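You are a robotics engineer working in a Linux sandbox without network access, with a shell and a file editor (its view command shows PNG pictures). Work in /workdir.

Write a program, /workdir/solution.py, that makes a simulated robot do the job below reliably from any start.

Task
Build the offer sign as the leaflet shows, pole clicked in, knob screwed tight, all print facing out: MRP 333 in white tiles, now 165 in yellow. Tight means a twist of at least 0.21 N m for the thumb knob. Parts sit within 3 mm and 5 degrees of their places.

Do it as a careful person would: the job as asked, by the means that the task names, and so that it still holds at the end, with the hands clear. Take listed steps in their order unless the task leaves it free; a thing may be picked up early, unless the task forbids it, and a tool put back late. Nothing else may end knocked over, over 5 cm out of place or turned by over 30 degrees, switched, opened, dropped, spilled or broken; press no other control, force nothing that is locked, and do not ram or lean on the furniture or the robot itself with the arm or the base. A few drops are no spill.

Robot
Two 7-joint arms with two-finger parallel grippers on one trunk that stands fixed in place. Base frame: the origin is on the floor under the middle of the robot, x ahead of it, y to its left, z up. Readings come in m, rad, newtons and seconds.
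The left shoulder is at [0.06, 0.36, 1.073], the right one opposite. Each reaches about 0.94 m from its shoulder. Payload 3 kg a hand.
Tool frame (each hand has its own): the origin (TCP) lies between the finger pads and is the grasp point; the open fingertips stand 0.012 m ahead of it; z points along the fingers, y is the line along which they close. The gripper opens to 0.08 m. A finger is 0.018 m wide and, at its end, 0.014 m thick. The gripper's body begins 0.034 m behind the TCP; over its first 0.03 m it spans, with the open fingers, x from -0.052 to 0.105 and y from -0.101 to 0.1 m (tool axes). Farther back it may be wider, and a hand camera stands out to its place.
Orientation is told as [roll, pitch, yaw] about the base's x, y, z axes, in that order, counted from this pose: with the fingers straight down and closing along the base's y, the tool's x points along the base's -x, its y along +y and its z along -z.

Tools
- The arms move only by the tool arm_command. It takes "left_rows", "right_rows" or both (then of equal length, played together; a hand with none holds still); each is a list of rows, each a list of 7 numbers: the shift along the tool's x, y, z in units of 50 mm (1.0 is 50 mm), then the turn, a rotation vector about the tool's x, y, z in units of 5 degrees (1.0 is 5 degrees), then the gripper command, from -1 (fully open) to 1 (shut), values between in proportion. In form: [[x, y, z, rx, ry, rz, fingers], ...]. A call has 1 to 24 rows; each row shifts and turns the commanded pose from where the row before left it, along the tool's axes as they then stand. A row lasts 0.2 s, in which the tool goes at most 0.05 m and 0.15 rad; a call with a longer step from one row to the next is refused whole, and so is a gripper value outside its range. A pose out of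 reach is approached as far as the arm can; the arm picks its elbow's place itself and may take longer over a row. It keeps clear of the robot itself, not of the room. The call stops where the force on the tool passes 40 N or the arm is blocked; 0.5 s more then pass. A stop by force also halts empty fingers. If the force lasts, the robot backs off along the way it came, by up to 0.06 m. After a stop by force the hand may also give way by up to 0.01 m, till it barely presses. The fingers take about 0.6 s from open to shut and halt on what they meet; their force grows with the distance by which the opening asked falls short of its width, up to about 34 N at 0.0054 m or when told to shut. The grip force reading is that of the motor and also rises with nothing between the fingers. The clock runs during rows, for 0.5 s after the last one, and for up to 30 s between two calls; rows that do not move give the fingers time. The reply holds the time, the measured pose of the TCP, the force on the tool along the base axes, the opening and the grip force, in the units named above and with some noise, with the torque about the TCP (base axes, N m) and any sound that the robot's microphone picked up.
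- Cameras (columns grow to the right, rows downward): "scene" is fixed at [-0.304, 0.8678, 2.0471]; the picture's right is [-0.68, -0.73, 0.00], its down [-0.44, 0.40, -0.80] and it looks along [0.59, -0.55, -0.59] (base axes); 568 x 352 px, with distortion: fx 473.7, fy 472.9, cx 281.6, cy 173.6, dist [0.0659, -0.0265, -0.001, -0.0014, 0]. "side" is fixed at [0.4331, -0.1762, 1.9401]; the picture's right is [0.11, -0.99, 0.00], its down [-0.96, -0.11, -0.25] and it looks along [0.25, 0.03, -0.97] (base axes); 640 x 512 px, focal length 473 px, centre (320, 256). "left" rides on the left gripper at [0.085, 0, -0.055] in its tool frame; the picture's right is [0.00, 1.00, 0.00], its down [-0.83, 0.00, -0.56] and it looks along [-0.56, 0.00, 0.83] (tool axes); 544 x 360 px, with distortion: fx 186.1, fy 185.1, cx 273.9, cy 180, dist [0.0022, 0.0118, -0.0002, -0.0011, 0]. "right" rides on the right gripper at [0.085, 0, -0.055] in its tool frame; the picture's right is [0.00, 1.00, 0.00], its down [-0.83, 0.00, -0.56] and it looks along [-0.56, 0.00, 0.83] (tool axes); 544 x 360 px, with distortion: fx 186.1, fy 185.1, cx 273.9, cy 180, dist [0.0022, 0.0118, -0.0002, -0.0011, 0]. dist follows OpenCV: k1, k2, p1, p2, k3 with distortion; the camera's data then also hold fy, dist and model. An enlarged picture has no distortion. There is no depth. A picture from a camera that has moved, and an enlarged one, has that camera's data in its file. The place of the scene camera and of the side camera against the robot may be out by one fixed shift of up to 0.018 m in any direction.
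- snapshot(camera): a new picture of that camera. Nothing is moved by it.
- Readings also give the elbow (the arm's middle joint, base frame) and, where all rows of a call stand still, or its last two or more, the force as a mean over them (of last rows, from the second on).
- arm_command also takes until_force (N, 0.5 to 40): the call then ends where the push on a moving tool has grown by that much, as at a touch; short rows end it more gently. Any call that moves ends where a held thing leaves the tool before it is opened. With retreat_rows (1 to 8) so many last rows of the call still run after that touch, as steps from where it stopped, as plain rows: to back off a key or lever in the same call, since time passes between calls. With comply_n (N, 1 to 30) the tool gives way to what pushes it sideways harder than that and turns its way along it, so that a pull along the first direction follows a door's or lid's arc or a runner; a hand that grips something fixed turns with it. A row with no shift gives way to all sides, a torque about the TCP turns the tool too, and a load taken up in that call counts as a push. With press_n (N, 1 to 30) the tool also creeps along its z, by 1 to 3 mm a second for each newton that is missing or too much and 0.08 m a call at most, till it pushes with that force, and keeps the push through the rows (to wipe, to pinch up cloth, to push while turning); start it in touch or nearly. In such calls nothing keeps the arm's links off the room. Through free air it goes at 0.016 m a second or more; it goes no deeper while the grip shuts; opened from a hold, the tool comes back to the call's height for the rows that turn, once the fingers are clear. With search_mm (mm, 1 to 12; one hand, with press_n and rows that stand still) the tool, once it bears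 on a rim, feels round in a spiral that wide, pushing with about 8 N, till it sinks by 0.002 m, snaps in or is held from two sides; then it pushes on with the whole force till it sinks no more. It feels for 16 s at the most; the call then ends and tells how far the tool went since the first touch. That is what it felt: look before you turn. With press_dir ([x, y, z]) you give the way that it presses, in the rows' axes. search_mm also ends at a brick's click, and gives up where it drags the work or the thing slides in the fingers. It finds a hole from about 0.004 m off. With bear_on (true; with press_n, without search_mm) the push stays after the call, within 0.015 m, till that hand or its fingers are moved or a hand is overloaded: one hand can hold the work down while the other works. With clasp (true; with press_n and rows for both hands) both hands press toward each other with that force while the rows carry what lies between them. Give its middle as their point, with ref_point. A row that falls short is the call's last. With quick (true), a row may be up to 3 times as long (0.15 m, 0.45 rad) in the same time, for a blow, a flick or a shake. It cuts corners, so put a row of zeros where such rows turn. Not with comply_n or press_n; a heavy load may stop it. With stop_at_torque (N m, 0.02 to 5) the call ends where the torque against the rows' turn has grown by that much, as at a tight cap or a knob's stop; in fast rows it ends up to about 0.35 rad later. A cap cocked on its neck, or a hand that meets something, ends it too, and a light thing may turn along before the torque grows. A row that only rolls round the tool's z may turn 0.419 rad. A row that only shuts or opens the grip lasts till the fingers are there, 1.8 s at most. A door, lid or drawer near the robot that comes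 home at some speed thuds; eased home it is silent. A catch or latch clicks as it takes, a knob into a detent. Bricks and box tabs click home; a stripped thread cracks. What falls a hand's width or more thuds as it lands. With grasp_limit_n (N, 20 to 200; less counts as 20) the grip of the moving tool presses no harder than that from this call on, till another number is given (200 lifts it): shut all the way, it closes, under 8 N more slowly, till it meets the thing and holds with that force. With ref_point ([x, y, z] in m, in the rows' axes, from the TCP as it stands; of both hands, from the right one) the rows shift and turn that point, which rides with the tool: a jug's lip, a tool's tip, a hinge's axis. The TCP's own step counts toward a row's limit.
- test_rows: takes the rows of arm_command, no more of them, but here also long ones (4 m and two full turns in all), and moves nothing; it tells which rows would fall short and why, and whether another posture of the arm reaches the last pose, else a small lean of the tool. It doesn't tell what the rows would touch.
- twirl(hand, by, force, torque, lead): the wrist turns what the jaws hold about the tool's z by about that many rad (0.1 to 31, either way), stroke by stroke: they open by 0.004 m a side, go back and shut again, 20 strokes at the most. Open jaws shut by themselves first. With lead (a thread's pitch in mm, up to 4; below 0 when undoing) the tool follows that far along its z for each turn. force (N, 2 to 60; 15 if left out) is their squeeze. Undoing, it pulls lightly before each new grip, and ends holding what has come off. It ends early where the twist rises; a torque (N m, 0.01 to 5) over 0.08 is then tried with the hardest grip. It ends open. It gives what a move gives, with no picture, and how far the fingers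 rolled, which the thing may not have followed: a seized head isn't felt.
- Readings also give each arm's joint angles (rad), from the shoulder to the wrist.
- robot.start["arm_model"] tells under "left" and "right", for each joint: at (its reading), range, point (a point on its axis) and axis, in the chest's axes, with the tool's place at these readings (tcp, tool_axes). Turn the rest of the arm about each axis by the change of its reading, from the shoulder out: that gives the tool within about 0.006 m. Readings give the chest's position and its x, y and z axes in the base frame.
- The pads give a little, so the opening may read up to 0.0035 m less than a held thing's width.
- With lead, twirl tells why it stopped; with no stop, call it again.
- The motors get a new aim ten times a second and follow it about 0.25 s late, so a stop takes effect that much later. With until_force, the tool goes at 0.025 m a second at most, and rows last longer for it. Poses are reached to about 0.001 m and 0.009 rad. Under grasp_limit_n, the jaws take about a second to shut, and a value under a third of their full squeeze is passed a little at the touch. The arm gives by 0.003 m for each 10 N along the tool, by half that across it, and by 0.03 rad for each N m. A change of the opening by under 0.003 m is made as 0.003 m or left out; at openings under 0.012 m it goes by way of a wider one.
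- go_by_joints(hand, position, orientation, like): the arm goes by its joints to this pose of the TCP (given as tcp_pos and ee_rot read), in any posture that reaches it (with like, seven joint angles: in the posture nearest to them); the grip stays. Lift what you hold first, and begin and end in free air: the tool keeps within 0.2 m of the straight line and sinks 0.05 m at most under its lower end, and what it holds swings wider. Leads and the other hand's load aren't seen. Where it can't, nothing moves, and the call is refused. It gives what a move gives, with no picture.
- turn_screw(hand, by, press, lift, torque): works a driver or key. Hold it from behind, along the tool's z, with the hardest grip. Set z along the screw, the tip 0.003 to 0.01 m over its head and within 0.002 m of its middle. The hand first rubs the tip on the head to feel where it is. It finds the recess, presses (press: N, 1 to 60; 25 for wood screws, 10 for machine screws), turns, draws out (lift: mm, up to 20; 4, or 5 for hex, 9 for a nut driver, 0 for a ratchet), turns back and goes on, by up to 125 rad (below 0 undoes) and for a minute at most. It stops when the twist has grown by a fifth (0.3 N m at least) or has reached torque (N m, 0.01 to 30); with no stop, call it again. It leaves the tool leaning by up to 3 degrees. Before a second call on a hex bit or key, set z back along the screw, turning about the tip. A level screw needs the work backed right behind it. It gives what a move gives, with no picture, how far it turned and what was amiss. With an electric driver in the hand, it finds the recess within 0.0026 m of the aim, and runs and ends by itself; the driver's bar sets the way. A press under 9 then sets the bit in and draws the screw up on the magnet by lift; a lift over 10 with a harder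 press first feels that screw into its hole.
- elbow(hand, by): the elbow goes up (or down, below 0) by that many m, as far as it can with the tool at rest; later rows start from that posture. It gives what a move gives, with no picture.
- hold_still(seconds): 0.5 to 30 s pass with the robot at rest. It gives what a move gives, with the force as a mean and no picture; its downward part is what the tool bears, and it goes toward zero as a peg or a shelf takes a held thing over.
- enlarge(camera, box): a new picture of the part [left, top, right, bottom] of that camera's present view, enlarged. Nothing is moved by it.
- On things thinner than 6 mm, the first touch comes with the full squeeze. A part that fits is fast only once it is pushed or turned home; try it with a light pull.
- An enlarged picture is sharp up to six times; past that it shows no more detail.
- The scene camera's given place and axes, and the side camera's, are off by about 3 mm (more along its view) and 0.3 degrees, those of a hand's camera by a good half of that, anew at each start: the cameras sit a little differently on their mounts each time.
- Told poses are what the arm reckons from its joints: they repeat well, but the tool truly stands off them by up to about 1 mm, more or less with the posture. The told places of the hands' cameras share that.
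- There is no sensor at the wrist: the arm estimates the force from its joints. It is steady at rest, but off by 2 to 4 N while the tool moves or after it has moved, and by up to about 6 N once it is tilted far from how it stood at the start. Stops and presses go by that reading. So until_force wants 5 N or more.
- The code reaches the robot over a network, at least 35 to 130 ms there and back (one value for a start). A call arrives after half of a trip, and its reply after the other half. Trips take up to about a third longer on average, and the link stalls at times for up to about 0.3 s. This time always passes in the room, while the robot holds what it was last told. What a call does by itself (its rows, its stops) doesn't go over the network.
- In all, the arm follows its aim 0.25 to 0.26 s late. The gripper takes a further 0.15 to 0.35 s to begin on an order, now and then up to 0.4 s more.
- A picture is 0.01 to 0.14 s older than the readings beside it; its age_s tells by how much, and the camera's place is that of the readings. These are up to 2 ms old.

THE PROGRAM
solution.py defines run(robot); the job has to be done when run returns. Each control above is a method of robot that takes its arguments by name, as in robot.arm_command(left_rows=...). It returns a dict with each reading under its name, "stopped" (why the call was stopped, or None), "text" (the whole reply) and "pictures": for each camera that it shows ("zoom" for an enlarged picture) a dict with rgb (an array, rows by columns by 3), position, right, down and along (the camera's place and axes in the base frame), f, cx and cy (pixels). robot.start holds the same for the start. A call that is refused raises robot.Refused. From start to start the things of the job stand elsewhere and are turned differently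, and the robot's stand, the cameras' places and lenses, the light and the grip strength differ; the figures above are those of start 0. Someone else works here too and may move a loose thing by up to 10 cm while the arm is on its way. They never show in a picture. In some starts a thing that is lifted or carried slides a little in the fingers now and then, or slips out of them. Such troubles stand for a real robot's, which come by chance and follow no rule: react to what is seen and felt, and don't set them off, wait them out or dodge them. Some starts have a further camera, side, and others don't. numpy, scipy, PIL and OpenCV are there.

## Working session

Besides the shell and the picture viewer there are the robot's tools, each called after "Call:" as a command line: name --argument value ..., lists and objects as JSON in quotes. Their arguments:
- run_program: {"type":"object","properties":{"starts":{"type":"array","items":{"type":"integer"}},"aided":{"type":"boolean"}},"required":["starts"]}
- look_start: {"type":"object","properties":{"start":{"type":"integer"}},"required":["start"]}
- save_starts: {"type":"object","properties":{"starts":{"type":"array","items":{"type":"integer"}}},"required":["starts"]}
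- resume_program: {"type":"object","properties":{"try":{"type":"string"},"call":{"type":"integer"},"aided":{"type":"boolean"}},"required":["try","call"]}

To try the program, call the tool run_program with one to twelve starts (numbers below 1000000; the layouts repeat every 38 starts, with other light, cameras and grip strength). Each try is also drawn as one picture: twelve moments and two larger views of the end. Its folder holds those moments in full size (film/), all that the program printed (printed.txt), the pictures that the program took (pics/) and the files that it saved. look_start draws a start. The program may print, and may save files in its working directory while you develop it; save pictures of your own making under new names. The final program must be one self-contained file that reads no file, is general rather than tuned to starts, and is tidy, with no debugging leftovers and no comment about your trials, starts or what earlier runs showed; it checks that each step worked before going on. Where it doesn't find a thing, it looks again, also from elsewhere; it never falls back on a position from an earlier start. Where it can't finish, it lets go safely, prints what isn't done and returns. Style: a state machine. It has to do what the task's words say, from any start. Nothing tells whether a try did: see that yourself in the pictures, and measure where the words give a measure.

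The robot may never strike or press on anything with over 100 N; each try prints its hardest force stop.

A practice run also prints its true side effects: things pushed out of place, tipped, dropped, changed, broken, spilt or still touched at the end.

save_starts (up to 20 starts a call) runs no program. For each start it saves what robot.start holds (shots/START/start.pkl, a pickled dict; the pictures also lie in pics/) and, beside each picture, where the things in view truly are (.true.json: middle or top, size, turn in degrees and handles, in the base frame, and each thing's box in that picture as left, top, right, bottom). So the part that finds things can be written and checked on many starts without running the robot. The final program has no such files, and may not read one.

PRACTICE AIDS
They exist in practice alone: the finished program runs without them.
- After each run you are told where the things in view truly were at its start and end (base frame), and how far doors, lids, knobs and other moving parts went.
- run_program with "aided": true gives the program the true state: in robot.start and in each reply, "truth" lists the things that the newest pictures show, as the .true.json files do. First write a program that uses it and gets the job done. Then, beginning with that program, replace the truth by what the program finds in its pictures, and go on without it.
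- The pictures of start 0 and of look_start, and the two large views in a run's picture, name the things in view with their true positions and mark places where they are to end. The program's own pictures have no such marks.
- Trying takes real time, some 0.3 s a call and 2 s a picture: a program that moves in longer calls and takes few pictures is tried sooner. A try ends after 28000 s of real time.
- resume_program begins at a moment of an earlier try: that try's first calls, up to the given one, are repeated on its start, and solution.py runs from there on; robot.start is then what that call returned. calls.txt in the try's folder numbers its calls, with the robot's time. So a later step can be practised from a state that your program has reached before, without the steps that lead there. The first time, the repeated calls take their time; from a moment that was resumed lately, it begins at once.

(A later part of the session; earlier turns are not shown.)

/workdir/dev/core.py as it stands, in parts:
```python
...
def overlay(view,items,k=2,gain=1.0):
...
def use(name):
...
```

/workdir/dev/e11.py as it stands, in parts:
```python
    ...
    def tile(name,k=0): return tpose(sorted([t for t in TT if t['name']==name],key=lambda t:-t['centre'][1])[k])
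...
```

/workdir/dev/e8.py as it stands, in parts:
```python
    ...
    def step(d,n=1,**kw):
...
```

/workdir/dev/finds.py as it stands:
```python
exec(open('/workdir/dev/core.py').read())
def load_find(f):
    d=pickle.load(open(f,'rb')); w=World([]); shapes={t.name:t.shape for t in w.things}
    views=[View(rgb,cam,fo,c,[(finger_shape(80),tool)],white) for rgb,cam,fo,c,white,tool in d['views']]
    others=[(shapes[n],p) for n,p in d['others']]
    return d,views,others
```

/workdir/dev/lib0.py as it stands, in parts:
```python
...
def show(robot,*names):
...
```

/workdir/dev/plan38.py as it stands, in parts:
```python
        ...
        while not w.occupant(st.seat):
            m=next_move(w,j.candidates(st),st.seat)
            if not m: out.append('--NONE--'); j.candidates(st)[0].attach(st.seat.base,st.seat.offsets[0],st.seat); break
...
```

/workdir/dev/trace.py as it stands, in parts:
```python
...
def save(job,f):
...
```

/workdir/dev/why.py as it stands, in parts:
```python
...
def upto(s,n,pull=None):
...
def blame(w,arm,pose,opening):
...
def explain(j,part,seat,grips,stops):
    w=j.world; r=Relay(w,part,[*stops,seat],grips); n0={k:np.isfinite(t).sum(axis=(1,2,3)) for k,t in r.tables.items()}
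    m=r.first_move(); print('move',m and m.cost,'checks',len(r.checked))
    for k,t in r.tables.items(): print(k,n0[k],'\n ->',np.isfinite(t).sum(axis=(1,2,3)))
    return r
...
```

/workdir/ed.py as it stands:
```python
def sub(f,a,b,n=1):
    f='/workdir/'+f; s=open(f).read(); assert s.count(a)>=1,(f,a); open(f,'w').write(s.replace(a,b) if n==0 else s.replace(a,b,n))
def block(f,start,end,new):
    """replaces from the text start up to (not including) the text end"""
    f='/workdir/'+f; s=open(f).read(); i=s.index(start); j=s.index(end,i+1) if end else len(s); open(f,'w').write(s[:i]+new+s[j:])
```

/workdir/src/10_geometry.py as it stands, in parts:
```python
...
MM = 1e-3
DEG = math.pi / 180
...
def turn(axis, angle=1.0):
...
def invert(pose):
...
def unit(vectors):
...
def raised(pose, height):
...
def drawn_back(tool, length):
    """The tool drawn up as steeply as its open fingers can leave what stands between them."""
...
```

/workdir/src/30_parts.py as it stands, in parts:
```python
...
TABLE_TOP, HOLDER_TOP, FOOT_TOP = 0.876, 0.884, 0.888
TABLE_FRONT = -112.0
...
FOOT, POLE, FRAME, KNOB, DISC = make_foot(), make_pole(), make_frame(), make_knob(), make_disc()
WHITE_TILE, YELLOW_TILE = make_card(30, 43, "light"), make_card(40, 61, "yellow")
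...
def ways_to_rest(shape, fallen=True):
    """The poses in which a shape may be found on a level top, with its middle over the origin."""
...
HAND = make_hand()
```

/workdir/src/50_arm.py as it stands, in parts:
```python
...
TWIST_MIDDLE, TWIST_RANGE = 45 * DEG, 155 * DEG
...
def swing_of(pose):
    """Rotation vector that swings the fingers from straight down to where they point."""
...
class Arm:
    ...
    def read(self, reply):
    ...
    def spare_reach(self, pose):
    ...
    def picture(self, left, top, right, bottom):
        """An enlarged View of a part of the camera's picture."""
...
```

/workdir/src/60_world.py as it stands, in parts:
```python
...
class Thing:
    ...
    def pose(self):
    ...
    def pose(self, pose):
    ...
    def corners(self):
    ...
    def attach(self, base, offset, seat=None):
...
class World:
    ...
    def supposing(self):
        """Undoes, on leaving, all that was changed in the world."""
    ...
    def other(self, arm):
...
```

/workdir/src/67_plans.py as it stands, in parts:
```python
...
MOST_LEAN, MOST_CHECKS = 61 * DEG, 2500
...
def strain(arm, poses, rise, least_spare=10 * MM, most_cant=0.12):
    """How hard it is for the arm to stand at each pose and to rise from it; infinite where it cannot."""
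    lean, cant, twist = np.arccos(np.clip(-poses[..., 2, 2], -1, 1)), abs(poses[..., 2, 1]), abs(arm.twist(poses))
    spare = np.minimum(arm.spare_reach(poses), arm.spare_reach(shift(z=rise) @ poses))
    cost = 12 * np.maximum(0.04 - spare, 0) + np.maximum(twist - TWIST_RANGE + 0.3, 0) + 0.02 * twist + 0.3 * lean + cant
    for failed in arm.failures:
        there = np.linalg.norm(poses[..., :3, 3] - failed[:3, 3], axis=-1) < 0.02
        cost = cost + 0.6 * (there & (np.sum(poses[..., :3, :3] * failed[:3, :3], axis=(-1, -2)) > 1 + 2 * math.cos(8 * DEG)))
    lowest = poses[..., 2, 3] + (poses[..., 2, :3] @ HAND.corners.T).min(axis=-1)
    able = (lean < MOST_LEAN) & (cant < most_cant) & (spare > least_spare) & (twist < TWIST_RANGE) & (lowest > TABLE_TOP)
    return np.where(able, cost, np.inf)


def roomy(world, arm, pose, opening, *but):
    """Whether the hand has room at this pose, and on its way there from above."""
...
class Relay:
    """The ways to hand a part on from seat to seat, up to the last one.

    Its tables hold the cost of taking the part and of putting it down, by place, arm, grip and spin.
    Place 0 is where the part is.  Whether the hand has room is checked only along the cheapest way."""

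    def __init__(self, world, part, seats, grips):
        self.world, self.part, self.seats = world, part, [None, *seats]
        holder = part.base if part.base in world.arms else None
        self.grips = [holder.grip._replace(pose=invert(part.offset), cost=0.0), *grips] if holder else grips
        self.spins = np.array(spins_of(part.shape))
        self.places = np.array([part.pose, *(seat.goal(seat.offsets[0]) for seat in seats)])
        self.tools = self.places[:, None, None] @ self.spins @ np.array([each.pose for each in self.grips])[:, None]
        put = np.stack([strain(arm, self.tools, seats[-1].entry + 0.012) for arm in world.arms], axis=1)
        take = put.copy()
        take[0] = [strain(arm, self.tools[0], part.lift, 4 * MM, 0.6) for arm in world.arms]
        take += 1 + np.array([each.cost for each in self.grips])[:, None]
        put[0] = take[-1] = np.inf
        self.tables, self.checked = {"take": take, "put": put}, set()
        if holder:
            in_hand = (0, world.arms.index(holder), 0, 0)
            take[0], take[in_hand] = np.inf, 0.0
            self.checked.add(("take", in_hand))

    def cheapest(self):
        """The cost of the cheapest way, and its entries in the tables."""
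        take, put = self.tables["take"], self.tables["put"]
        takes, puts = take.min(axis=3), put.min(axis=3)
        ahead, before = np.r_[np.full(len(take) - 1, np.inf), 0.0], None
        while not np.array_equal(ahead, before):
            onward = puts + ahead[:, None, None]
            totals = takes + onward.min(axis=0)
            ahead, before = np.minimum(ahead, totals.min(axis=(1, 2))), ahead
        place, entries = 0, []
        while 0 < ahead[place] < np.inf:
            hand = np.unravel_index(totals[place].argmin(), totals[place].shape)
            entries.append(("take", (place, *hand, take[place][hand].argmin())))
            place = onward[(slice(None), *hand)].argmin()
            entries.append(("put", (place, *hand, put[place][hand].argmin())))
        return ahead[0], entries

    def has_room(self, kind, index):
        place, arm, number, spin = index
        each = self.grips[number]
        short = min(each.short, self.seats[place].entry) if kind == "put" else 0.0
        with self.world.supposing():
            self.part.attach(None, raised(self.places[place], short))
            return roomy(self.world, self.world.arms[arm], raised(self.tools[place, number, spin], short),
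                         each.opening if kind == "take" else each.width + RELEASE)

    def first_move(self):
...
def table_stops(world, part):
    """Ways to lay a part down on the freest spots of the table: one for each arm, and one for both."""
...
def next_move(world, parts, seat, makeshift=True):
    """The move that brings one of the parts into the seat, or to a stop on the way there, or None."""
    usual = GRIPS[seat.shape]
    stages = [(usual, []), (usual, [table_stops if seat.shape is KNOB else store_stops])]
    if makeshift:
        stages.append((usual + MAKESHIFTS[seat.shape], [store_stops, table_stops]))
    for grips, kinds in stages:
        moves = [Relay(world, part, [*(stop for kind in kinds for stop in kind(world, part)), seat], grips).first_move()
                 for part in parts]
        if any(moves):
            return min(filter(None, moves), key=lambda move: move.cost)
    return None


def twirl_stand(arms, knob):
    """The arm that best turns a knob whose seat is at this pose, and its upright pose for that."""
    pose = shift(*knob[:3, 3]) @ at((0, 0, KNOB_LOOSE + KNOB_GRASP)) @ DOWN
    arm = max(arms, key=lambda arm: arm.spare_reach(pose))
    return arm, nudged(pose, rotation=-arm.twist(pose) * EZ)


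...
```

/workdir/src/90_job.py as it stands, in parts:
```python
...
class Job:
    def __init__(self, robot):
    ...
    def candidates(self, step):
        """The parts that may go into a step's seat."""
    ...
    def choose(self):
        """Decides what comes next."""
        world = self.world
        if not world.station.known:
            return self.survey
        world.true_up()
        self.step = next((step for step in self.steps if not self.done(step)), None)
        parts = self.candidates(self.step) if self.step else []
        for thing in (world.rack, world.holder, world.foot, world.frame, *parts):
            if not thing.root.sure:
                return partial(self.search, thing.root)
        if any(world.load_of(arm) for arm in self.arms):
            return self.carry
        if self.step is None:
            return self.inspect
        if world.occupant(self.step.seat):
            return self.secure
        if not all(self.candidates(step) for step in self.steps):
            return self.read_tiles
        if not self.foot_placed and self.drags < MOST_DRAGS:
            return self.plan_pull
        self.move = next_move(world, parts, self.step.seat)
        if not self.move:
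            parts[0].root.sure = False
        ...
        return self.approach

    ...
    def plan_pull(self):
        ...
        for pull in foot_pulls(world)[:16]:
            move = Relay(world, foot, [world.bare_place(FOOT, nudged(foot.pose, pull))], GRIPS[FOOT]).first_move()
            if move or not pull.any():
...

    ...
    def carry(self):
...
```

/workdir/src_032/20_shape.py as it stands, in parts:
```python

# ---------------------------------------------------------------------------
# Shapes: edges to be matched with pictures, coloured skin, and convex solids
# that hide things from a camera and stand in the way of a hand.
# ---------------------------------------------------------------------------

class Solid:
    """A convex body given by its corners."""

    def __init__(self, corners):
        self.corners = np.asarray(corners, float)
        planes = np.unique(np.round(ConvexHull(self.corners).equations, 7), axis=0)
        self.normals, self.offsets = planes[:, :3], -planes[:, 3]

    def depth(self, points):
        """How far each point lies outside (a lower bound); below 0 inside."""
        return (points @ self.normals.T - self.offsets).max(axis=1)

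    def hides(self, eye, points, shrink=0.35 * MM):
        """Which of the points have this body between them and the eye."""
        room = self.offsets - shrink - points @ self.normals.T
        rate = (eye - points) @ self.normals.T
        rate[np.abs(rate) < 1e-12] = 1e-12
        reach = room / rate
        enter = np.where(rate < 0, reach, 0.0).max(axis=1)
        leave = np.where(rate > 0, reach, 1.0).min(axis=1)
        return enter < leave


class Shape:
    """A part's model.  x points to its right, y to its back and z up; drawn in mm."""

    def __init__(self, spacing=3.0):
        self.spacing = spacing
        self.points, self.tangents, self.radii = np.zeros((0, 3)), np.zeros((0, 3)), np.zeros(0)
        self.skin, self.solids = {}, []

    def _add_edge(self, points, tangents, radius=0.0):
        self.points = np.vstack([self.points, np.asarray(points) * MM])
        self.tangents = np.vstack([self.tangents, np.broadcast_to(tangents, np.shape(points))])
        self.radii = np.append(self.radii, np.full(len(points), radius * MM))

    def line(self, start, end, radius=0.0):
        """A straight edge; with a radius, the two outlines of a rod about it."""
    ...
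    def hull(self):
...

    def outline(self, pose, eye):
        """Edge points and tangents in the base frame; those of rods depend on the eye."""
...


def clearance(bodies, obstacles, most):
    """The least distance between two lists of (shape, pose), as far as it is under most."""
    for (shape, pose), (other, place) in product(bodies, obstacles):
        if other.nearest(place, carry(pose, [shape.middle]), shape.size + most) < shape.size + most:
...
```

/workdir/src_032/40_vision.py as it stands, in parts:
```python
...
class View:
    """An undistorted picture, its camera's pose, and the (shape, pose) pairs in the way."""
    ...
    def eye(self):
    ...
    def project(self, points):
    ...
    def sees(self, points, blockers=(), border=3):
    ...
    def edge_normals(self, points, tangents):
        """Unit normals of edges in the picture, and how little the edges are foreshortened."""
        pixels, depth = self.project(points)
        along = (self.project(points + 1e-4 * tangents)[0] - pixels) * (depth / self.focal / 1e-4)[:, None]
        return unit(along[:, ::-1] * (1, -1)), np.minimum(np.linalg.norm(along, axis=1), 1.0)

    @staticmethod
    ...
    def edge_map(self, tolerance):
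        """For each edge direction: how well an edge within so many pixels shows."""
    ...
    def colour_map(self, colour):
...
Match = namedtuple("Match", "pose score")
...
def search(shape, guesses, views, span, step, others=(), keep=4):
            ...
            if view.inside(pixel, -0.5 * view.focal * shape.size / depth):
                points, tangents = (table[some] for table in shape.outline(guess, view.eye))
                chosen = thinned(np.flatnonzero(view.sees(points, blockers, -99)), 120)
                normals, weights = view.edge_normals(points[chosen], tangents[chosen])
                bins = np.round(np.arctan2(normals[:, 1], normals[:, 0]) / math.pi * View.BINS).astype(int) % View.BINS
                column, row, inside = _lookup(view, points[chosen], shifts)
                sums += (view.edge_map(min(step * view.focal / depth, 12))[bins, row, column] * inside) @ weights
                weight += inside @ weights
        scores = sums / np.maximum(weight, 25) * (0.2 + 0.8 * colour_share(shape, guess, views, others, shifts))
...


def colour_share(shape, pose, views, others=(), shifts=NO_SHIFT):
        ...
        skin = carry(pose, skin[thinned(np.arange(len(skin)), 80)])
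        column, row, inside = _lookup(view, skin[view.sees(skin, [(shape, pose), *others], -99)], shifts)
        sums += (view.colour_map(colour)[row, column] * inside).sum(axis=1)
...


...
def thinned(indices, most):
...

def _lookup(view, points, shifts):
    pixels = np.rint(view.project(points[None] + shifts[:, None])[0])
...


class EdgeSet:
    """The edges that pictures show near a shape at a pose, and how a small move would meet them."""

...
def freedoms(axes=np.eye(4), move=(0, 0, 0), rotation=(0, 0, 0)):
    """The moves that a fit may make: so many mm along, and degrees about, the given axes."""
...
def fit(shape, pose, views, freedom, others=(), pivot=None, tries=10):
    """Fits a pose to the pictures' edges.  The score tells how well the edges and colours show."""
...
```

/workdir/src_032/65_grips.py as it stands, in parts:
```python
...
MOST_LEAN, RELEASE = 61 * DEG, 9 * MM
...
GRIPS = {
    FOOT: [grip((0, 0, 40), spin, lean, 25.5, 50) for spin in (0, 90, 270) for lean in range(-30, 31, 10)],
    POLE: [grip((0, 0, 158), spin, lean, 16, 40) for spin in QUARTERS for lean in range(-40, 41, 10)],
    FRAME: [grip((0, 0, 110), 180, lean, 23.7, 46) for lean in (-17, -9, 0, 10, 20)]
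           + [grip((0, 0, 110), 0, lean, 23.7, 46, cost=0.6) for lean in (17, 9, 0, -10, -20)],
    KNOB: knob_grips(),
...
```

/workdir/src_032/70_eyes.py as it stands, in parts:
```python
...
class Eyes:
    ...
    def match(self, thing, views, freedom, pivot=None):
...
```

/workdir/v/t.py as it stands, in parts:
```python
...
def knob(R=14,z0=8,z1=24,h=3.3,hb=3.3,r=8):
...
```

```bash
cd /workdir && python3 - <<'E'
from ed import *
f='src/67_plans.py'
sub(f,'''    lowest = poses[..., 2, 3] + (poses[..., 2, :3] @ HAND.corners.T).min(axis=-1)
    able = (lean < MOST_LEAN) & (cant < most_cant) & (spare > least_spare) & (twist < TWIST_RANGE) & (lowest > TABLE_TOP)
    return np.where(able, cost, np.inf)
''','''    return np.where((lean < MOST_LEAN) & (cant < most_cant) & (spare > least_spare) & (twist < TWIST_RANGE), cost, np.inf)


def clear_of_table(world, poses):
    """A quick test for many poses: whether the hand stays above the table or in front of it."""
    local = invert(world.station.pose) @ poses
    back, height = (local[..., axis, :3] @ HAND.corners.T + local[..., axis, 3:] for axis in (1, 2))
    return ((height > 0) | (back < TABLE_FRONT * MM)).all(axis=-1)
''')
sub(f,'''        put[0] = take[-1] = np.inf
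''','''        put[0] = take[-1] = np.inf
        for place, tools in enumerate(self.tools):
            sunk = ~clear_of_table(world, tools)
            take[place][:, sunk] = put[place][:, sunk] = np.inf
''')
E
cat > dev/far.py <<'E'
exec(open('/workdir/dev/core.py').read()); use('why')
for s in (19,20,5,6,16):
    j=upto(s,2,np.array([-.05,0,0])); w=j.world; print(s,'knob',w.knob.pose[:3,3],'disc',w.disc.middle,'plate',w.plate.middle,'holder',w.holder.pose[:3,3],'shoulder',w.arms[1].shoulder)
    r=Relay(w,w.knob,[j.steps[2].seat],GRIPS[KNOB]); t=r.tables['take'][0]
    for i in sorted(zip(*np.nonzero(np.isfinite(t))),key=lambda i:t[i])[:9]:
        p=r.tools[0,i[1],i[2]]; a=w.arms[i[0]]; print('  ',int(i[1]),int(i[2]),'%.2f'%t[i],'swing',swing_of(p)/DEG,'cam z %.1f'%p[2,0],'spare %.0f'%(a.spare_reach(p)/MM),blame(w,a,p,.046))
E
python3 dev/far.py | cut -c1-200; python3 mont.py v/a.png 2 1 shots/19/pics/*_scene.png shots/20/pics/*_scene.png
```

```text
19 knob [ 0.96 -0.36  0.88] disc [ 0.71 -0.27  0.93] plate [ 0.69 -0.15  0.91] holder [ 0.77 -0.23  0.88] shoulder [ 0.06 -0.36  1.07]
   11 12 1.54 swing [ -0. -40.   0.] cam z 0.6 spare 16 ['disc -17.6']
   11 11 1.57 swing [-10.35 -38.64   0.  ] cam z 0.6 spare 13 ['disc -24.7']
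   9 12 1.63 swing [ -0. -34.   0.] cam z 0.6 spare 6 ['disc -5.8']
   15 12 1.66 swing [ -0. -50.   0.] cam z 0.8 spare 27 ['parts holder -4.3', 'disc -34.1']
   15 11 1.68 swing [-12.94 -48.3    0.  ] cam z 0.8 spare 25 ['parts holder -18.0', 'disc -42.6']
   13 12 1.73 swing [ -0. -40.   0.] cam z 0.6 spare 17 ['disc -19.2']
   13 11 1.76 swing [-10.35 -38.64   0.  ] cam z 0.6 spare 14 ['disc -26.6']
   15 10 1.78 swing [-25.  -43.3   0. ] cam z 0.8 spare 17 ['parts holder -7.1', 'disc -38.0']
   11 13 1.84 swing [ 10.35 -38.64   0.  ] cam z 0.6 spare 13 []
20 knob [ 0.98 -0.44  0.88] disc [ 0.72 -0.39  0.93] plate [ 0.7  -0.28  0.91] holder [ 0.77 -0.35  0.88] shoulder [ 0.06 -0.36  1.07]
   15 11 1.90 swing [-12.94 -48.3    0.  ] cam z 0.8 spare 7 ['parts holder -16.4', 'name plate -4.2', 'disc -21.9']
   15 12 1.96 swing [ -0. -50.   0.] cam z 0.8 spare 8 ['disc -15.7']
   29 11 2.44 swing [-13.46 -50.23   0.  ] cam z 0.8 spare 13 ['parts holder -20.6', 'name plate -9.6', 'disc -27.3']
   27 11 2.47 swing [-11.65 -43.47   0.  ] cam z 0.7 spare 7 ['disc -20.0']
   29 12 2.50 swing [ -0. -52.   0.] cam z 0.8 spare 13 ['parts holder -1.9', 'disc -22.8']
   29 10 2.50 swing [-26.   -45.03   0.  ] cam z 0.8 spare 7 ['parts holder -18.9', 'name plate -13.4', 'disc -25.7']
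   27 12 2.52 swing [ -0. -45.   0.] cam z 0.7 spare 8 ['disc -13.2']
5 knob [ 0.68 -0.22  0.88] disc [ 0.65 -0.34  0.93] plate [ 0.65 -0.23  0.91] holder [ 0.71 -0.31  0.88] shoulder [ 0.06 -0.36  1.07]
   0 4 1.00 swing [ 0. -0.  0.] cam z 0.0 spare 170 ['parts holder -6.1', 'name plate -6.2']
   1 4 1.00 swing [ 0. -0.  0.] cam z 0.0 spare 170 ['parts holder -6.1', 'name plate -6.2']
   0 3 1.00 swing [ 0. -0.  0.] cam z 0.0 spare 170 ['parts holder -5.1', 'name plate -7.2']
   1 3 1.00 swing [ 0. -0.  0.] cam z 0.0 spare 170 ['parts holder -5.1', 'name plate -7.2']
   0 5 1.01 swing [ 0. -0.  0.] cam z 0.0 spare 170 ['parts holder -4.8', 'name plate -7.0', 'disc -13.6']
   1 5 1.01 swing [ 0. -0.  0.] cam z 0.0 spare 170 ['parts holder -4.8', 'name plate -7.0', 'disc -13.6']
   0 2 1.01 swing [ 0. -0.  0.] cam z 0.0 spare 170 ['parts holder -2.5', 'name plate -5.2']
   1 2 1.01 swing [ 0. -0.  0.] cam z 0.0 spare 170 ['parts holder -2.5', 'name plate -5.2']
   0 6 1.01 swing [ 0. -0.  0.] cam z 0.0 spare 170 ['parts holder -4.7', 'name plate -7.0']
6 knob [ 0.91 -0.2   0.88] disc [ 0.66 -0.21  0.93] plate [ 0.65 -0.1   0.91] holder [ 0.72 -0.17  0.88] shoulder [ 0.06 -0.36  1.07]
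   9 12 1.22 swing [ -0. -34.   0.] cam z 0.6 spare 44 ['station -4.1', 'disc -12.8']
   11 11 1.25 swing [-10.35 -38.64   0.  ] cam z 0.6 spare 47 ['station -5.9', 'name plate -2.2', 'disc -34.8']
   9 11 1.25 swing [ -8.8  -32.84   0.  ] cam z 0.6 spare 37 ['station -5.6', 'disc -10.4']
   11 12 1.25 swing [ -0. -40.   0.] cam z 0.6 spare 54 ['station -5.0', 'name plate -4.5', 'disc -38.4']
   9 13 1.26 swing [  8.8  -32.84   0.  ] cam z 0.6 spare 46 ['station -0.4', 'disc -7.0']
   6 1 1.27 swing [  6.99 -26.08   0.  ] cam z -0.5 spare 31 ['station 0.4', 'parts holder -0.4']
   6 0 1.29 swing [  0. -27.   0.] cam z -0.5 spare 30 ['station -3.1', 'parts holder -0.4']
   11 13 1.30 swing [ 10.35 -38.64   0.  ] cam z 0.6 spare 55 ['station -3.2', 'disc -19.0']
   7 12 1.31 swing [ -0. -27.   0.] cam z 0.5 spare 30 ['station -3.1']
16 knob [ 0.93 -0.46  0.88] disc [ 0.71 -0.41  0.93] plate [ 0.69 -0.3   0.91] holder [ 0.77 -0.38  0.88] shoulder [ 0.06 -0.36  1.07]
   11 11 1.25 swing [-10.35 -38.64   0.  ] cam z 0.6 spare 44 ['station -3.2', 'name plate -2.8', 'disc -32.6']
   11 10 1.27 swing [-20.   -34.64   0.  ] cam z 0.6 spare 38 ['station -3.2', 'parts holder -1.4', 'name plate -3.9', 'disc -32.7']
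   9 11 1.29 swing [ -8.8  -32.84   0.  ] cam z 0.6 spare 34 ['disc -10.9']
   11 12 1.34 swing [ -0. -40.   0.] cam z 0.6 spare 45 ['station -2.6', 'disc -31.0']
   9 10 1.36 swing [-17.   -29.44   0.  ] cam z 0.6 spare 28 ['parts holder -0.4', 'disc -10.0']
   9 12 1.37 swing [ -0. -34.   0.] cam z 0.6 spare 35 ['disc -11.0']
   6 0 1.40 swing [  0. -27.   0.] cam z -0.5 spare 20 ['parts holder -0.4']
   6 23 1.41 swing [ -6.99 -26.08   0.  ] cam z -0.5 spare 20 ['parts holder -0.4']
   11 9 1.43 swing [-28.28 -28.28   0.  ] cam z 0.6 spare 24 ['parts holder -5.5', 'disc -12.7']
```

View /workdir/v/a.png

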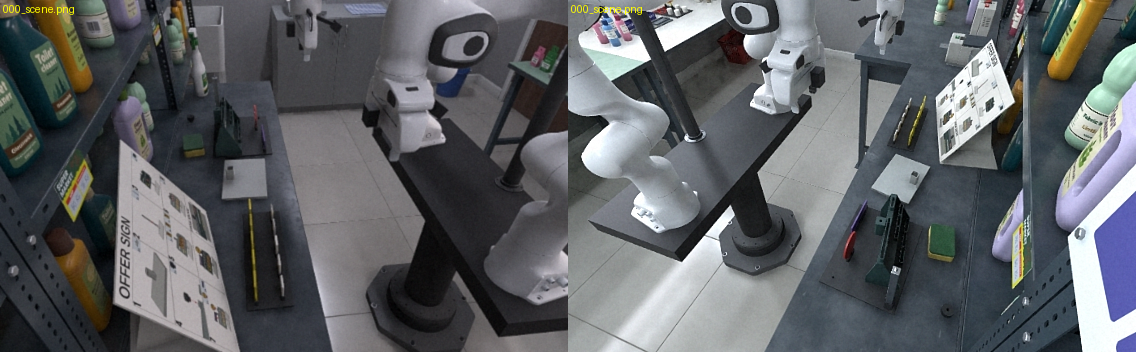

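```bash
cd /workdir
python3 - <<'E'
from ed import *
f='src/67_plans.py'
sub(f,'"""The ways to hand a part on from seat to seat, up to the last one.','"""The ways to bring a part into one of the goals, at once or from stop to stop.')
sub(f,'''    def __init__(self, world, part, seats, grips):
        self.world, self.part, self.seats = world, part, [None, *seats]
''','''    def __init__(self, world, part, stops, goals, grips):
        self.world, self.part, self.seats = world, part, [None, *stops, *goals]
        self.ends = np.array([seat in goals for seat in self.seats])
''')
sub(f,'for seat in seats)])','for seat in self.seats[1:])])')
sub(f,'strain(arm, self.tools, seats[-1].entry + 0.012)','strain(arm, self.tools, goals[0].entry + 0.012)')
sub(f,'put[0] = take[-1] = np.inf','put[0] = take[self.ends] = np.inf')
sub(f,'np.r_[np.full(len(take) - 1, np.inf), 0.0], None','np.where(self.ends, 0.0, np.inf), None')
sub(f,'''        with self.world.supposing():
            self.part.attach(None, raised(self.places[place], short))
            return roomy(self.world, self.world.arms[arm], raised(self.tools[place, number, spin], short),
                         each.opening if kind == "take" else each.width + RELEASE)
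''','''        tool = drawn_back(raised(self.tools[place, number, spin], short), each.feel / 2 * (place == 0))
        with self.world.supposing():
            self.part.attach(None, raised(self.places[place], short))
            return roomy(self.world, self.world.arms[arm], tool, each.opening if kind == "take" else each.width + RELEASE)
''')
sub(f,'''        moves = [Relay(world, part, [*(stop for kind in kinds for stop in kind(world, part)), seat], grips).first_move()
''','''        moves = [Relay(world, part, [stop for kind in kinds for stop in kind(world, part)], [seat], grips).first_move()
''')
sub(f,'''def twirl_stand''','''def clearing_move(world, parts, seat):
    """A move that lays the disc or the plate aside, if it keeps the hands from the parts; or None."""
    for card in (world.disc, world.plate):
        if card.base is world.holder and card not in parts:
            with world.supposing():
                card.attach(None, None)
                in_the_way = next_move(world, parts, seat)
            stops = table_stops(world, card)
            if in_the_way and stops:
                return Relay(world, card, [], stops, MAKESHIFTS[card.shape]).first_move()
    return None


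def twirl_stand''')
sub('src/90_job.py','Relay(world, foot, [world.bare_place','Relay(world, foot, [], [world.bare_place')
sub('src/90_job.py','self.move = next_move(world, parts, self.step.seat)\n        if not self.move:','self.move = next_move(world, parts, self.step.seat) or clearing_move(world, parts, self.step.seat)\n        if not self.move:')
sub('dev/plan38.py','m=next_move(w,j.candidates(st),st.seat)','m=next_move(w,j.candidates(st),st.seat) or clearing_move(w,j.candidates(st),st.seat)')
sub('dev/why.py','Relay(w,part,[*stops,seat],grips)','Relay(w,part,stops,[seat],grips)')
E
export OMP_NUM_THREADS=1 OPENBLAS_NUM_THREADS=1; (python3 dev/plan38.py 14 20 > v/p1.txt 2>&1 &  python3 dev/plan38.py 31 19 6 > v/p2.txt 2>&1; wait); cat v/p1.txt v/p2.txt; ls runs/032_start{43,56,50}/find*.pkl | wc -l
```

```text
14 d -0,  0 twl R20/1.2  R17/1.5  R40/3.4 > R40/1.7  L28/1.1e L 0/2.6 > L28/1.1e L28/1.1e L28/1.1e L28/1.1e L28/1.1e L 0/1.0  L18/1.2  1+1s
20 d 64,  0 twr R20/1.2  R 9/1.2  R59/4.0M> R50/2.2  L28/1.1e L 0/2.6 > L28/1.1e L28/1.1e L28/1.1e L28/1.1e L35/1.1e R18/1.2  R31/4.0M 15+2s
31 d 16,  0 twl R20/1.3  R17/1.4  R40/3.4 > R40/1.7  L28/1.1e L 0/2.6 > L28/1.1e L28/1.1e L28/1.1e L28/1.1e L28/1.1e L18/1.2  R36/1.4  1+1s
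19 d 56, 20 twl R30/1.4  R17/1.6  R40/2.1  L28/1.1e L 0/2.6 > L28/1.1e L28/1.1e L28/1.1e L28/1.1e L49/1.3e R27/1.7  R18/1.3  1+1s
 6 d 16,  0 twl R30/1.3  R18/2.3  R20/1.6  L28/1.0e L42/1.2e L28/1.0e L28/1.0e L28/1.0e L28/1.1e L 9/1.4  R18/1.2  2+0s
101
```

```bash
cd /workdir && cat dev/refind.py | head -30; python3 - <<'E'
exec(open('/workdir/dev/core.py').read()); use('why')
j=upto(6,1); w=j.world
r=Relay(w,w.frame,[],[j.steps[1].seat],GRIPS[FRAME])
for g in range(10):
    p=r.tools[0,g,0]; q=r.tools[1,g,0]; a=w.arms[1]
    print(g,r.tables['take'][0,:,g,0],r.tables['put'][1,:,g,0],blame(w,a,p,.046))
E
```

```text
import sys,time
exec(open('/workdir/dev/finds.py').read())
for f in sys.argv[1:]:
    d,views,others=load_find(f)
    if d['name']!='knob': continue
    t=[t for t in d['truth'] if 'knob' in t['name']]
    m=find(KNOB,ways_to_rest(KNOB,True),[s[:2] for s in d['spots']],views,others,(TABLE_TOP,HOLDER_TOP,FOOT_TOP))
    e=np.linalg.norm(carry(m.pose,KNOB.middle)-t[0]['centre'])/MM if t and m.pose is not None else -1
    print(f[-22:],len(d['spots']),'%.2f err %.0f'%(m.score,e),'' if m.pose is None else 'tilt %.0f'%(tilt_of(m.pose)/DEG),flush=True)
0 [ inf 1.13] [0.13  inf] []
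1 [ inf 1.09] [0.09  inf] []
2 [ inf 1.17] [0.17  inf] []
3 [inf inf] [inf inf] []
4 [inf inf] [inf inf] ['frame -0.5']
5 [ inf 1.71] [0.11  inf] []
6 [ inf 1.67] [0.07  inf] []
7 [ inf 1.75] [0.14  inf] []
8 [inf inf] [inf inf] []
9 [inf inf] [inf inf] ['frame -0.5']
```

```bash
cd /workdir && cat dev/finds.py | head -20; python3 - <<'E'
from ed import *
block('src/20_shape.py','    def outline(self','\n\ndef clearance','''    def outline(self, pose, eye, some=slice(None)):
        """Edge points and tangents at a pose or a stack of poses; those of rods depend on the eye."""
        axes, radii = np.swapaxes(pose[..., :3, :3], -1, -2), self.radii[some, None]
        points, tangents = self.points[some] @ axes + pose[..., None, :3, 3], self.tangents[some] @ axes
        if not radii.any():
            return points, tangents
        sight = eye - points
        sight -= tangents * np.sum(sight * tangents, axis=-1, keepdims=True)
        sine = radii / np.maximum(np.linalg.norm(sight, axis=-1, keepdims=True), 0.04)
        return points + radii * (np.cross(tangents, unit(sight)) * np.sqrt(1 - sine ** 2) + unit(sight) * sine), tangents
''')
f='src/40_vision.py'
sub(f,'''        along = (self.project(points + 1e-4 * tangents)[0] - pixels) * (depth / self.focal / 1e-4)[:, None]
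        return unit(along[:, ::-1] * (1, -1)), np.minimum(np.linalg.norm(along, axis=1), 1.0)
''','''        along = (self.project(points + 1e-4 * tangents)[0] - pixels) * (depth / self.focal / 1e-4)[..., None]
        return unit(along[..., ::-1] * (1, -1)), np.minimum(np.linalg.norm(along, axis=-1), 1.0)

    def cells(self, points):
        """The row and column in which each point shows, and whether it is in the picture."""
        pixels = np.rint(self.project(points)[0])
        inside = self.inside(pixels, 0)
        pixels = np.where(inside[..., None], pixels, 0).astype(int)
        return pixels[..., 1], pixels[..., 0], inside

    def edge_support(self, points, normals, tolerance):
        """How well an edge with this normal shows near each point, and whether the point is in the picture."""
        bins = np.round(np.arctan2(normals[..., 1], normals[..., 0]) / math.pi * self.BINS).astype(int) % self.BINS
        row, column, inside = self.cells(points)
        return self.edge_map(min(tolerance, 12))[bins, row, column] * inside, inside

    def without(self, bodies):
        """The view with the edges of known things taken out."""
        mask = np.ones(self.rgb.shape[:2], np.float32)
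        for shape, pose in bodies:
            points, tangents = shape.outline(pose, self.eye)
            seen = self.sees(points, bodies)
            (starts, depths), (ends, _) = (self.project((points + way * MM * tangents)[seen]) for way in (-2.5, 2.5))
            for start, end, depth in zip(starts.astype(int).tolist(), ends.astype(int).tolist(), depths):
                cv2.line(mask, start, end, 0.0, int(min(3 + 2 * MM * self.focal / depth, 15)))
        view = View(self.rgb, self.camera, self.focal, self.centre + 0.5, self.blockers, self.white)
        view.gradients = [part * mask[..., None] for part in self.gradients]
        return view
''')
sub(f,'points, tangents = (table[some] for table in shape.outline(guess, view.eye))','points, tangents = shape.outline(guess, view.eye, some)')
sub(f,'''                bins = np.round(np.arctan2(normals[:, 1], normals[:, 0]) / math.pi * View.BINS).astype(int) % View.BINS
                column, row, inside = _lookup(view, points[chosen], shifts)
                sums += (view.edge_map(min(step * view.focal / depth, 12))[bins, row, column] * inside) @ weights
''','''                support, inside = view.edge_support(points[chosen] + shifts[:, None], normals, step * view.focal / depth)
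                sums += support @ weights
''')
sub(f,'column, row, inside = _lookup(view, skin[view.sees(skin, [(shape, pose), *others], -99)], shifts)','row, column, inside = view.cells(skin[view.sees(skin, [(shape, pose), *others], -99)] + shifts[:, None])')
block(f,'def _lookup','class EdgeSet','')
open('/workdir/src/43_fallen.py','w').write('''

# ---------------------------------------------------------------------------
# A part that has fallen may lie in any attitude.  It is sought in several views at once.
# ---------------------------------------------------------------------------

LEVELS = (TABLE_TOP, HOLDER_TOP, FOOT_TOP)


def colour_support(shape, view, points):
    """How much the picture has any of the shape's colours at the points."""
    row, column, inside = view.cells(points)
    return np.max([view.colour_map(colour) for colour in shape.skin], axis=0)[row, column] * inside


def glance(shape, poses, views, blur):
    """Quick scores for a stack of poses.  Edges count within blur, and nothing is taken to be hidden."""
    some, edges, colours = thinned(np.arange(len(shape.points)), 48), 0.0, 0.0
    for view in views:
        points, tangents = shape.outline(poses, view.eye, some)
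        normals, weights = view.edge_normals(points, tangents)
        tolerance = blur * view.focal / np.median(view.project(poses[:, :3, 3])[1])
        edges += (view.edge_support(points, normals, tolerance)[0] * weights).sum(axis=1) / (weights.sum(axis=1) + 12)
        if shape.skin:
            skin = np.vstack(list(shape.skin.values()))
            skin = skin[thinned(np.arange(len(skin)), 20)] @ np.swapaxes(poses[:, :3, :3], 1, 2) + poses[:, None, :3, 3]
            colours += colour_support(shape, view, skin).mean(axis=1)
    return (edges / len(views) + 0.1) * (0.15 + colours / len(views))


def posed(shape, middles, attitudes):
    poses = np.tile(np.eye(4), (len(middles), 1, 1))
    poses[:, :3, :3], poses[:, :3, 3] = attitudes, middles - attitudes @ shape.middle
    return poses


def scatter(shape, centre, span, views, chance, count):
    """Random poses round a point, resting or tumbled; more of them where the shape's colours show."""
    rests = np.array(ways_to_rest(shape))[:, :3, :3]
    attitudes = Rotation.random(3000, chance).as_matrix()
    attitudes[:1200] = Rotation.from_rotvec(chance.normal(0, (0.05, 0.05, 1), (1200, 3))).as_matrix() @ chance.choice(rests, 1200)
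    heights = chance.choice(LEVELS, 3000) - ((shape.corners - shape.middle) @ attitudes[:, 2].T).min(axis=0)
    heights[2200:] += chance.exponential(0.04, 800)
    picks = chance.integers(3000, size=12 * count)
    middles = np.c_[centre[:2] + chance.uniform(-span, span, (len(picks), 2)), heights[picks]]
    odds = chance.uniform(size=len(picks))
    if shape.skin:
        odds = odds * (0.1 + np.mean([colour_support(shape, view, middles) for view in views], axis=0))
    best = np.argsort(-odds)[:count]
    return posed(shape, middles[best], attitudes[picks[best]])


def tumble(shape, centre, span, views, others):
    """The best matches for a shape in any attitude round a point: random poses, bred and thinned out in turn."""
    chance, fresh = np.random.default_rng(0), [view.without(others) for view in views]
    poses = scatter(shape, centre, span, views, chance, 30000)
    for blur, keep in ((9, 500), (7, 300), (5, 200), (4, 150), (3, 100), (2, 70), (1.5, 50), (1, 40)):
        scores = np.concatenate([glance(shape, chunk, fresh, blur * MM) for chunk in np.array_split(poses, 10)])
        poses = poses[np.argsort(-scores)[:12 * keep]]
        middles = poses[:, :3, :3] @ shape.middle + poses[:, :3, 3]
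        free = np.all([other.outside(place, middles) for other, place in others], axis=0)
        cells = np.c_[middles / (3 * blur * MM), abs(poses[:, :3, 1:3]).reshape(-1, 6) * shape.size / (4 * blur * MM)]
        firsts = np.sort(np.unique(np.floor(cells), axis=0, return_index=True)[1])
        poses, middles = (table[firsts[free[firsts]][:keep]] for table in (poses, middles))
        if blur > 1 and len(poses):
            steps = chance.normal(0, blur * MM, (24, len(poses), 6)) * np.linspace(0, 1, 24)[:, None, None]
            turns = Rotation.from_rotvec(steps.reshape(-1, 6)[:, 3:] / min(shape.size, 0.05)).as_matrix()
            poses = posed(shape, (middles + steps[..., :3]).reshape(-1, 3), turns @ np.tile(poses[:, :3, :3], (24, 1, 1)))
    matches = []
    for pose in poses:
        if len(matches) < 5 and all(apart(shape, pose, match.pose) > 4 * MM for match in matches):
            pose, score = fit(shape, pose, fresh, freedoms(move=(2, 2, 2), rotation=(4, 4, 4)), others, tries=4)
            matches.append(Match(pose, score))
    return sorted(matches, key=lambda match: -match.score)


def apart(shape, first, second):
    """How far the shape at one pose stands out of the shape at another."""
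    return float(shape.hull.depth(carry(invert(first) @ second, shape.corners)).max())
''')
sub('src/20_shape.py','    def outline(self','''    def outside(self, pose, points):
        return np.all([solid.depth(carry(invert(pose), points)) > 0 for solid in self.solids], axis=0)

    def outline(self''')
E
```

```text
exec(open('/workdir/dev/core.py').read())
def load_find(f):
    d=pickle.load(open(f,'rb')); w=World([]); shapes={t.name:t.shape for t in w.things}
    views=[View(rgb,cam,fo,c,[(finger_shape(80),tool)],white) for rgb,cam,fo,c,white,tool in d['views']]
    others=[(shapes[n],p) for n,p in d['others']]
    return d,views,others
```

```bash
cd /workdir && cat > dev/tum0.py <<'E'
import sys,time
exec(open('/workdir/dev/finds.py').read())
for run,name,shape in (('032_start43','yellow tile',YELLOW_TILE),('032_start56','pole',POLE),('032_start50','disc',DISC)):
    D=[load_find(f) for f in sorted(glob.glob(f'/workdir/runs/{run}/find*.pkl'))[:16]]; D=[d for d in D if d[0]['name']==name]
    key={'yellow tile':'yellow number six','pole':'sign pole','disc':'offer disc'}[name]
    t=[t for d in D for t in d[0]['truth'] if key in t['name']][0]; c=np.array(t['centre'])
    far=[d for d in D if len(d[0]['spots'])==9]; seen=[]; views=[]
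    for d in far:
        v=d[1][0]
        if all(np.linalg.norm(v.eye-e)>.05 for e in seen) and v.sees(c[None]).all(): seen.append(v.eye); views.append(v)
    views=views[:3]
    if len(views)<2: views+=[D[-1][1][0]]
    t0=time.time(); ms=tumble(shape,c+(.06,-.08,0),.2,views,D[0][2]); print(run,len(views),[v.eye for v in views],'%.0fs'%(time.time()-t0),t)
    for m in ms: print('  %.2f'%m.score,(carry(m.pose,shape.middle)-c)/MM,'y',m.pose[:3,1],'z',m.pose[:3,2])
    Image.fromarray(np.hstack([overlay(v,[(shape,ms[0].pose)],1,1.5) for v in views])).save(f'v/t_{run}.png')
E
python3 dev/tum0.py 2>&1 | cut -c1-260; python3 mont.py v/a.png 1 1 v/t_032_start43.png v/t_032_start56.png v/t_032_start50.png
```

```text
032_start43 3 [array([0.45, 0.12, 1.13]), array([0.54, 0.12, 1.17]), array([0.5 , 0.2 , 1.14])] 5s {'name': 'yellow number six tile', 'centre': [0.604, 0.234, 0.896], 'size': [0.04, 0.004, 0.061], 'yaw': -92.0, 'tilt': 90, 'foot_top_z': [0.876, 0.916]}
  0.33 [-5.46 -6.2  31.62] y [0.92 0.03 0.39] z [ 0.39 -0.17 -0.91]
  0.31 [-4.98 -4.82 30.56] y [0.92 0.04 0.39] z [ 0.39 -0.23 -0.89]
  0.27 [-3.6   2.73 27.02] y [0.92 0.05 0.39] z [ 0.34 -0.58 -0.74]
  0.24 [-0.91  0.69 15.21] y [ 0.93 -0.06  0.37] z [ 0.22 -0.71 -0.67]
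  0.23 [-1.29  1.32 16.48] y [ 0.93 -0.06  0.37] z [ 0.24 -0.66 -0.72]
032_start56 2 [array([ 0.57, -0.21,  1.19]), array([ 0.66, -0.18,  1.16])] 4s {'name': 'sign pole', 'centre': [0.738, -0.174, 0.892], 'size': [0.016, 0.016, 0.181], 'yaw': 25.0, 'tilt': 90, 'foot_top_z': [0.884, 0.9]}
  0.66 [ 2.18 -0.84 -0.53] y [-0.95 -0.02 -0.32] z [-0.03  1.    0.03]
  0.57 [ 3.64 -0.5  -0.41] y [-0.85 -0.01 -0.52] z [-0.02  1.    0.01]
  0.56 [ 3.44 -0.49  0.02] y [-0.85 -0.01 -0.52] z [-0.02  1.    0.01]
  0.56 [ 3.46 -0.6  -0.03] y [-0.85 -0.01 -0.52] z [-0.02  1.    0.02]
  0.56 [ 3.44 -0.6   0.02] y [-0.85 -0.01 -0.52] z [-0.02  1.    0.02]
032_start50 2 [array([ 0.58, -0.25,  1.13]), array([ 0.52, -0.25,  1.13])] 4s {'name': 'offer disc', 'centre': [0.659, -0.253, 0.884], 'size': [0.072, 0.004, 0.091], 'yaw': -89.0, 'tilt': 99, 'foot_top_z': [0.875, 0.894]}
  0.32 [-0.62  0.55  1.49] y [ 0.17 -0.01 -0.99] z [-0.99 -0.02 -0.17]
  0.32 [-0.55  0.54  1.22] y [ 0.17 -0.01 -0.99] z [-0.99 -0.02 -0.17]
  0.32 [-0.64  0.54  1.66] y [ 0.16 -0.   -0.99] z [-0.99 -0.02 -0.16]
  0.32 [-0.68  0.53  1.89] y [ 0.15 -0.01 -0.99] z [-0.99 -0.02 -0.15]
  0.32 [-0.69  0.53  1.98] y [ 0.15 -0.01 -0.99] z [-0.99 -0.02 -0.15]
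```

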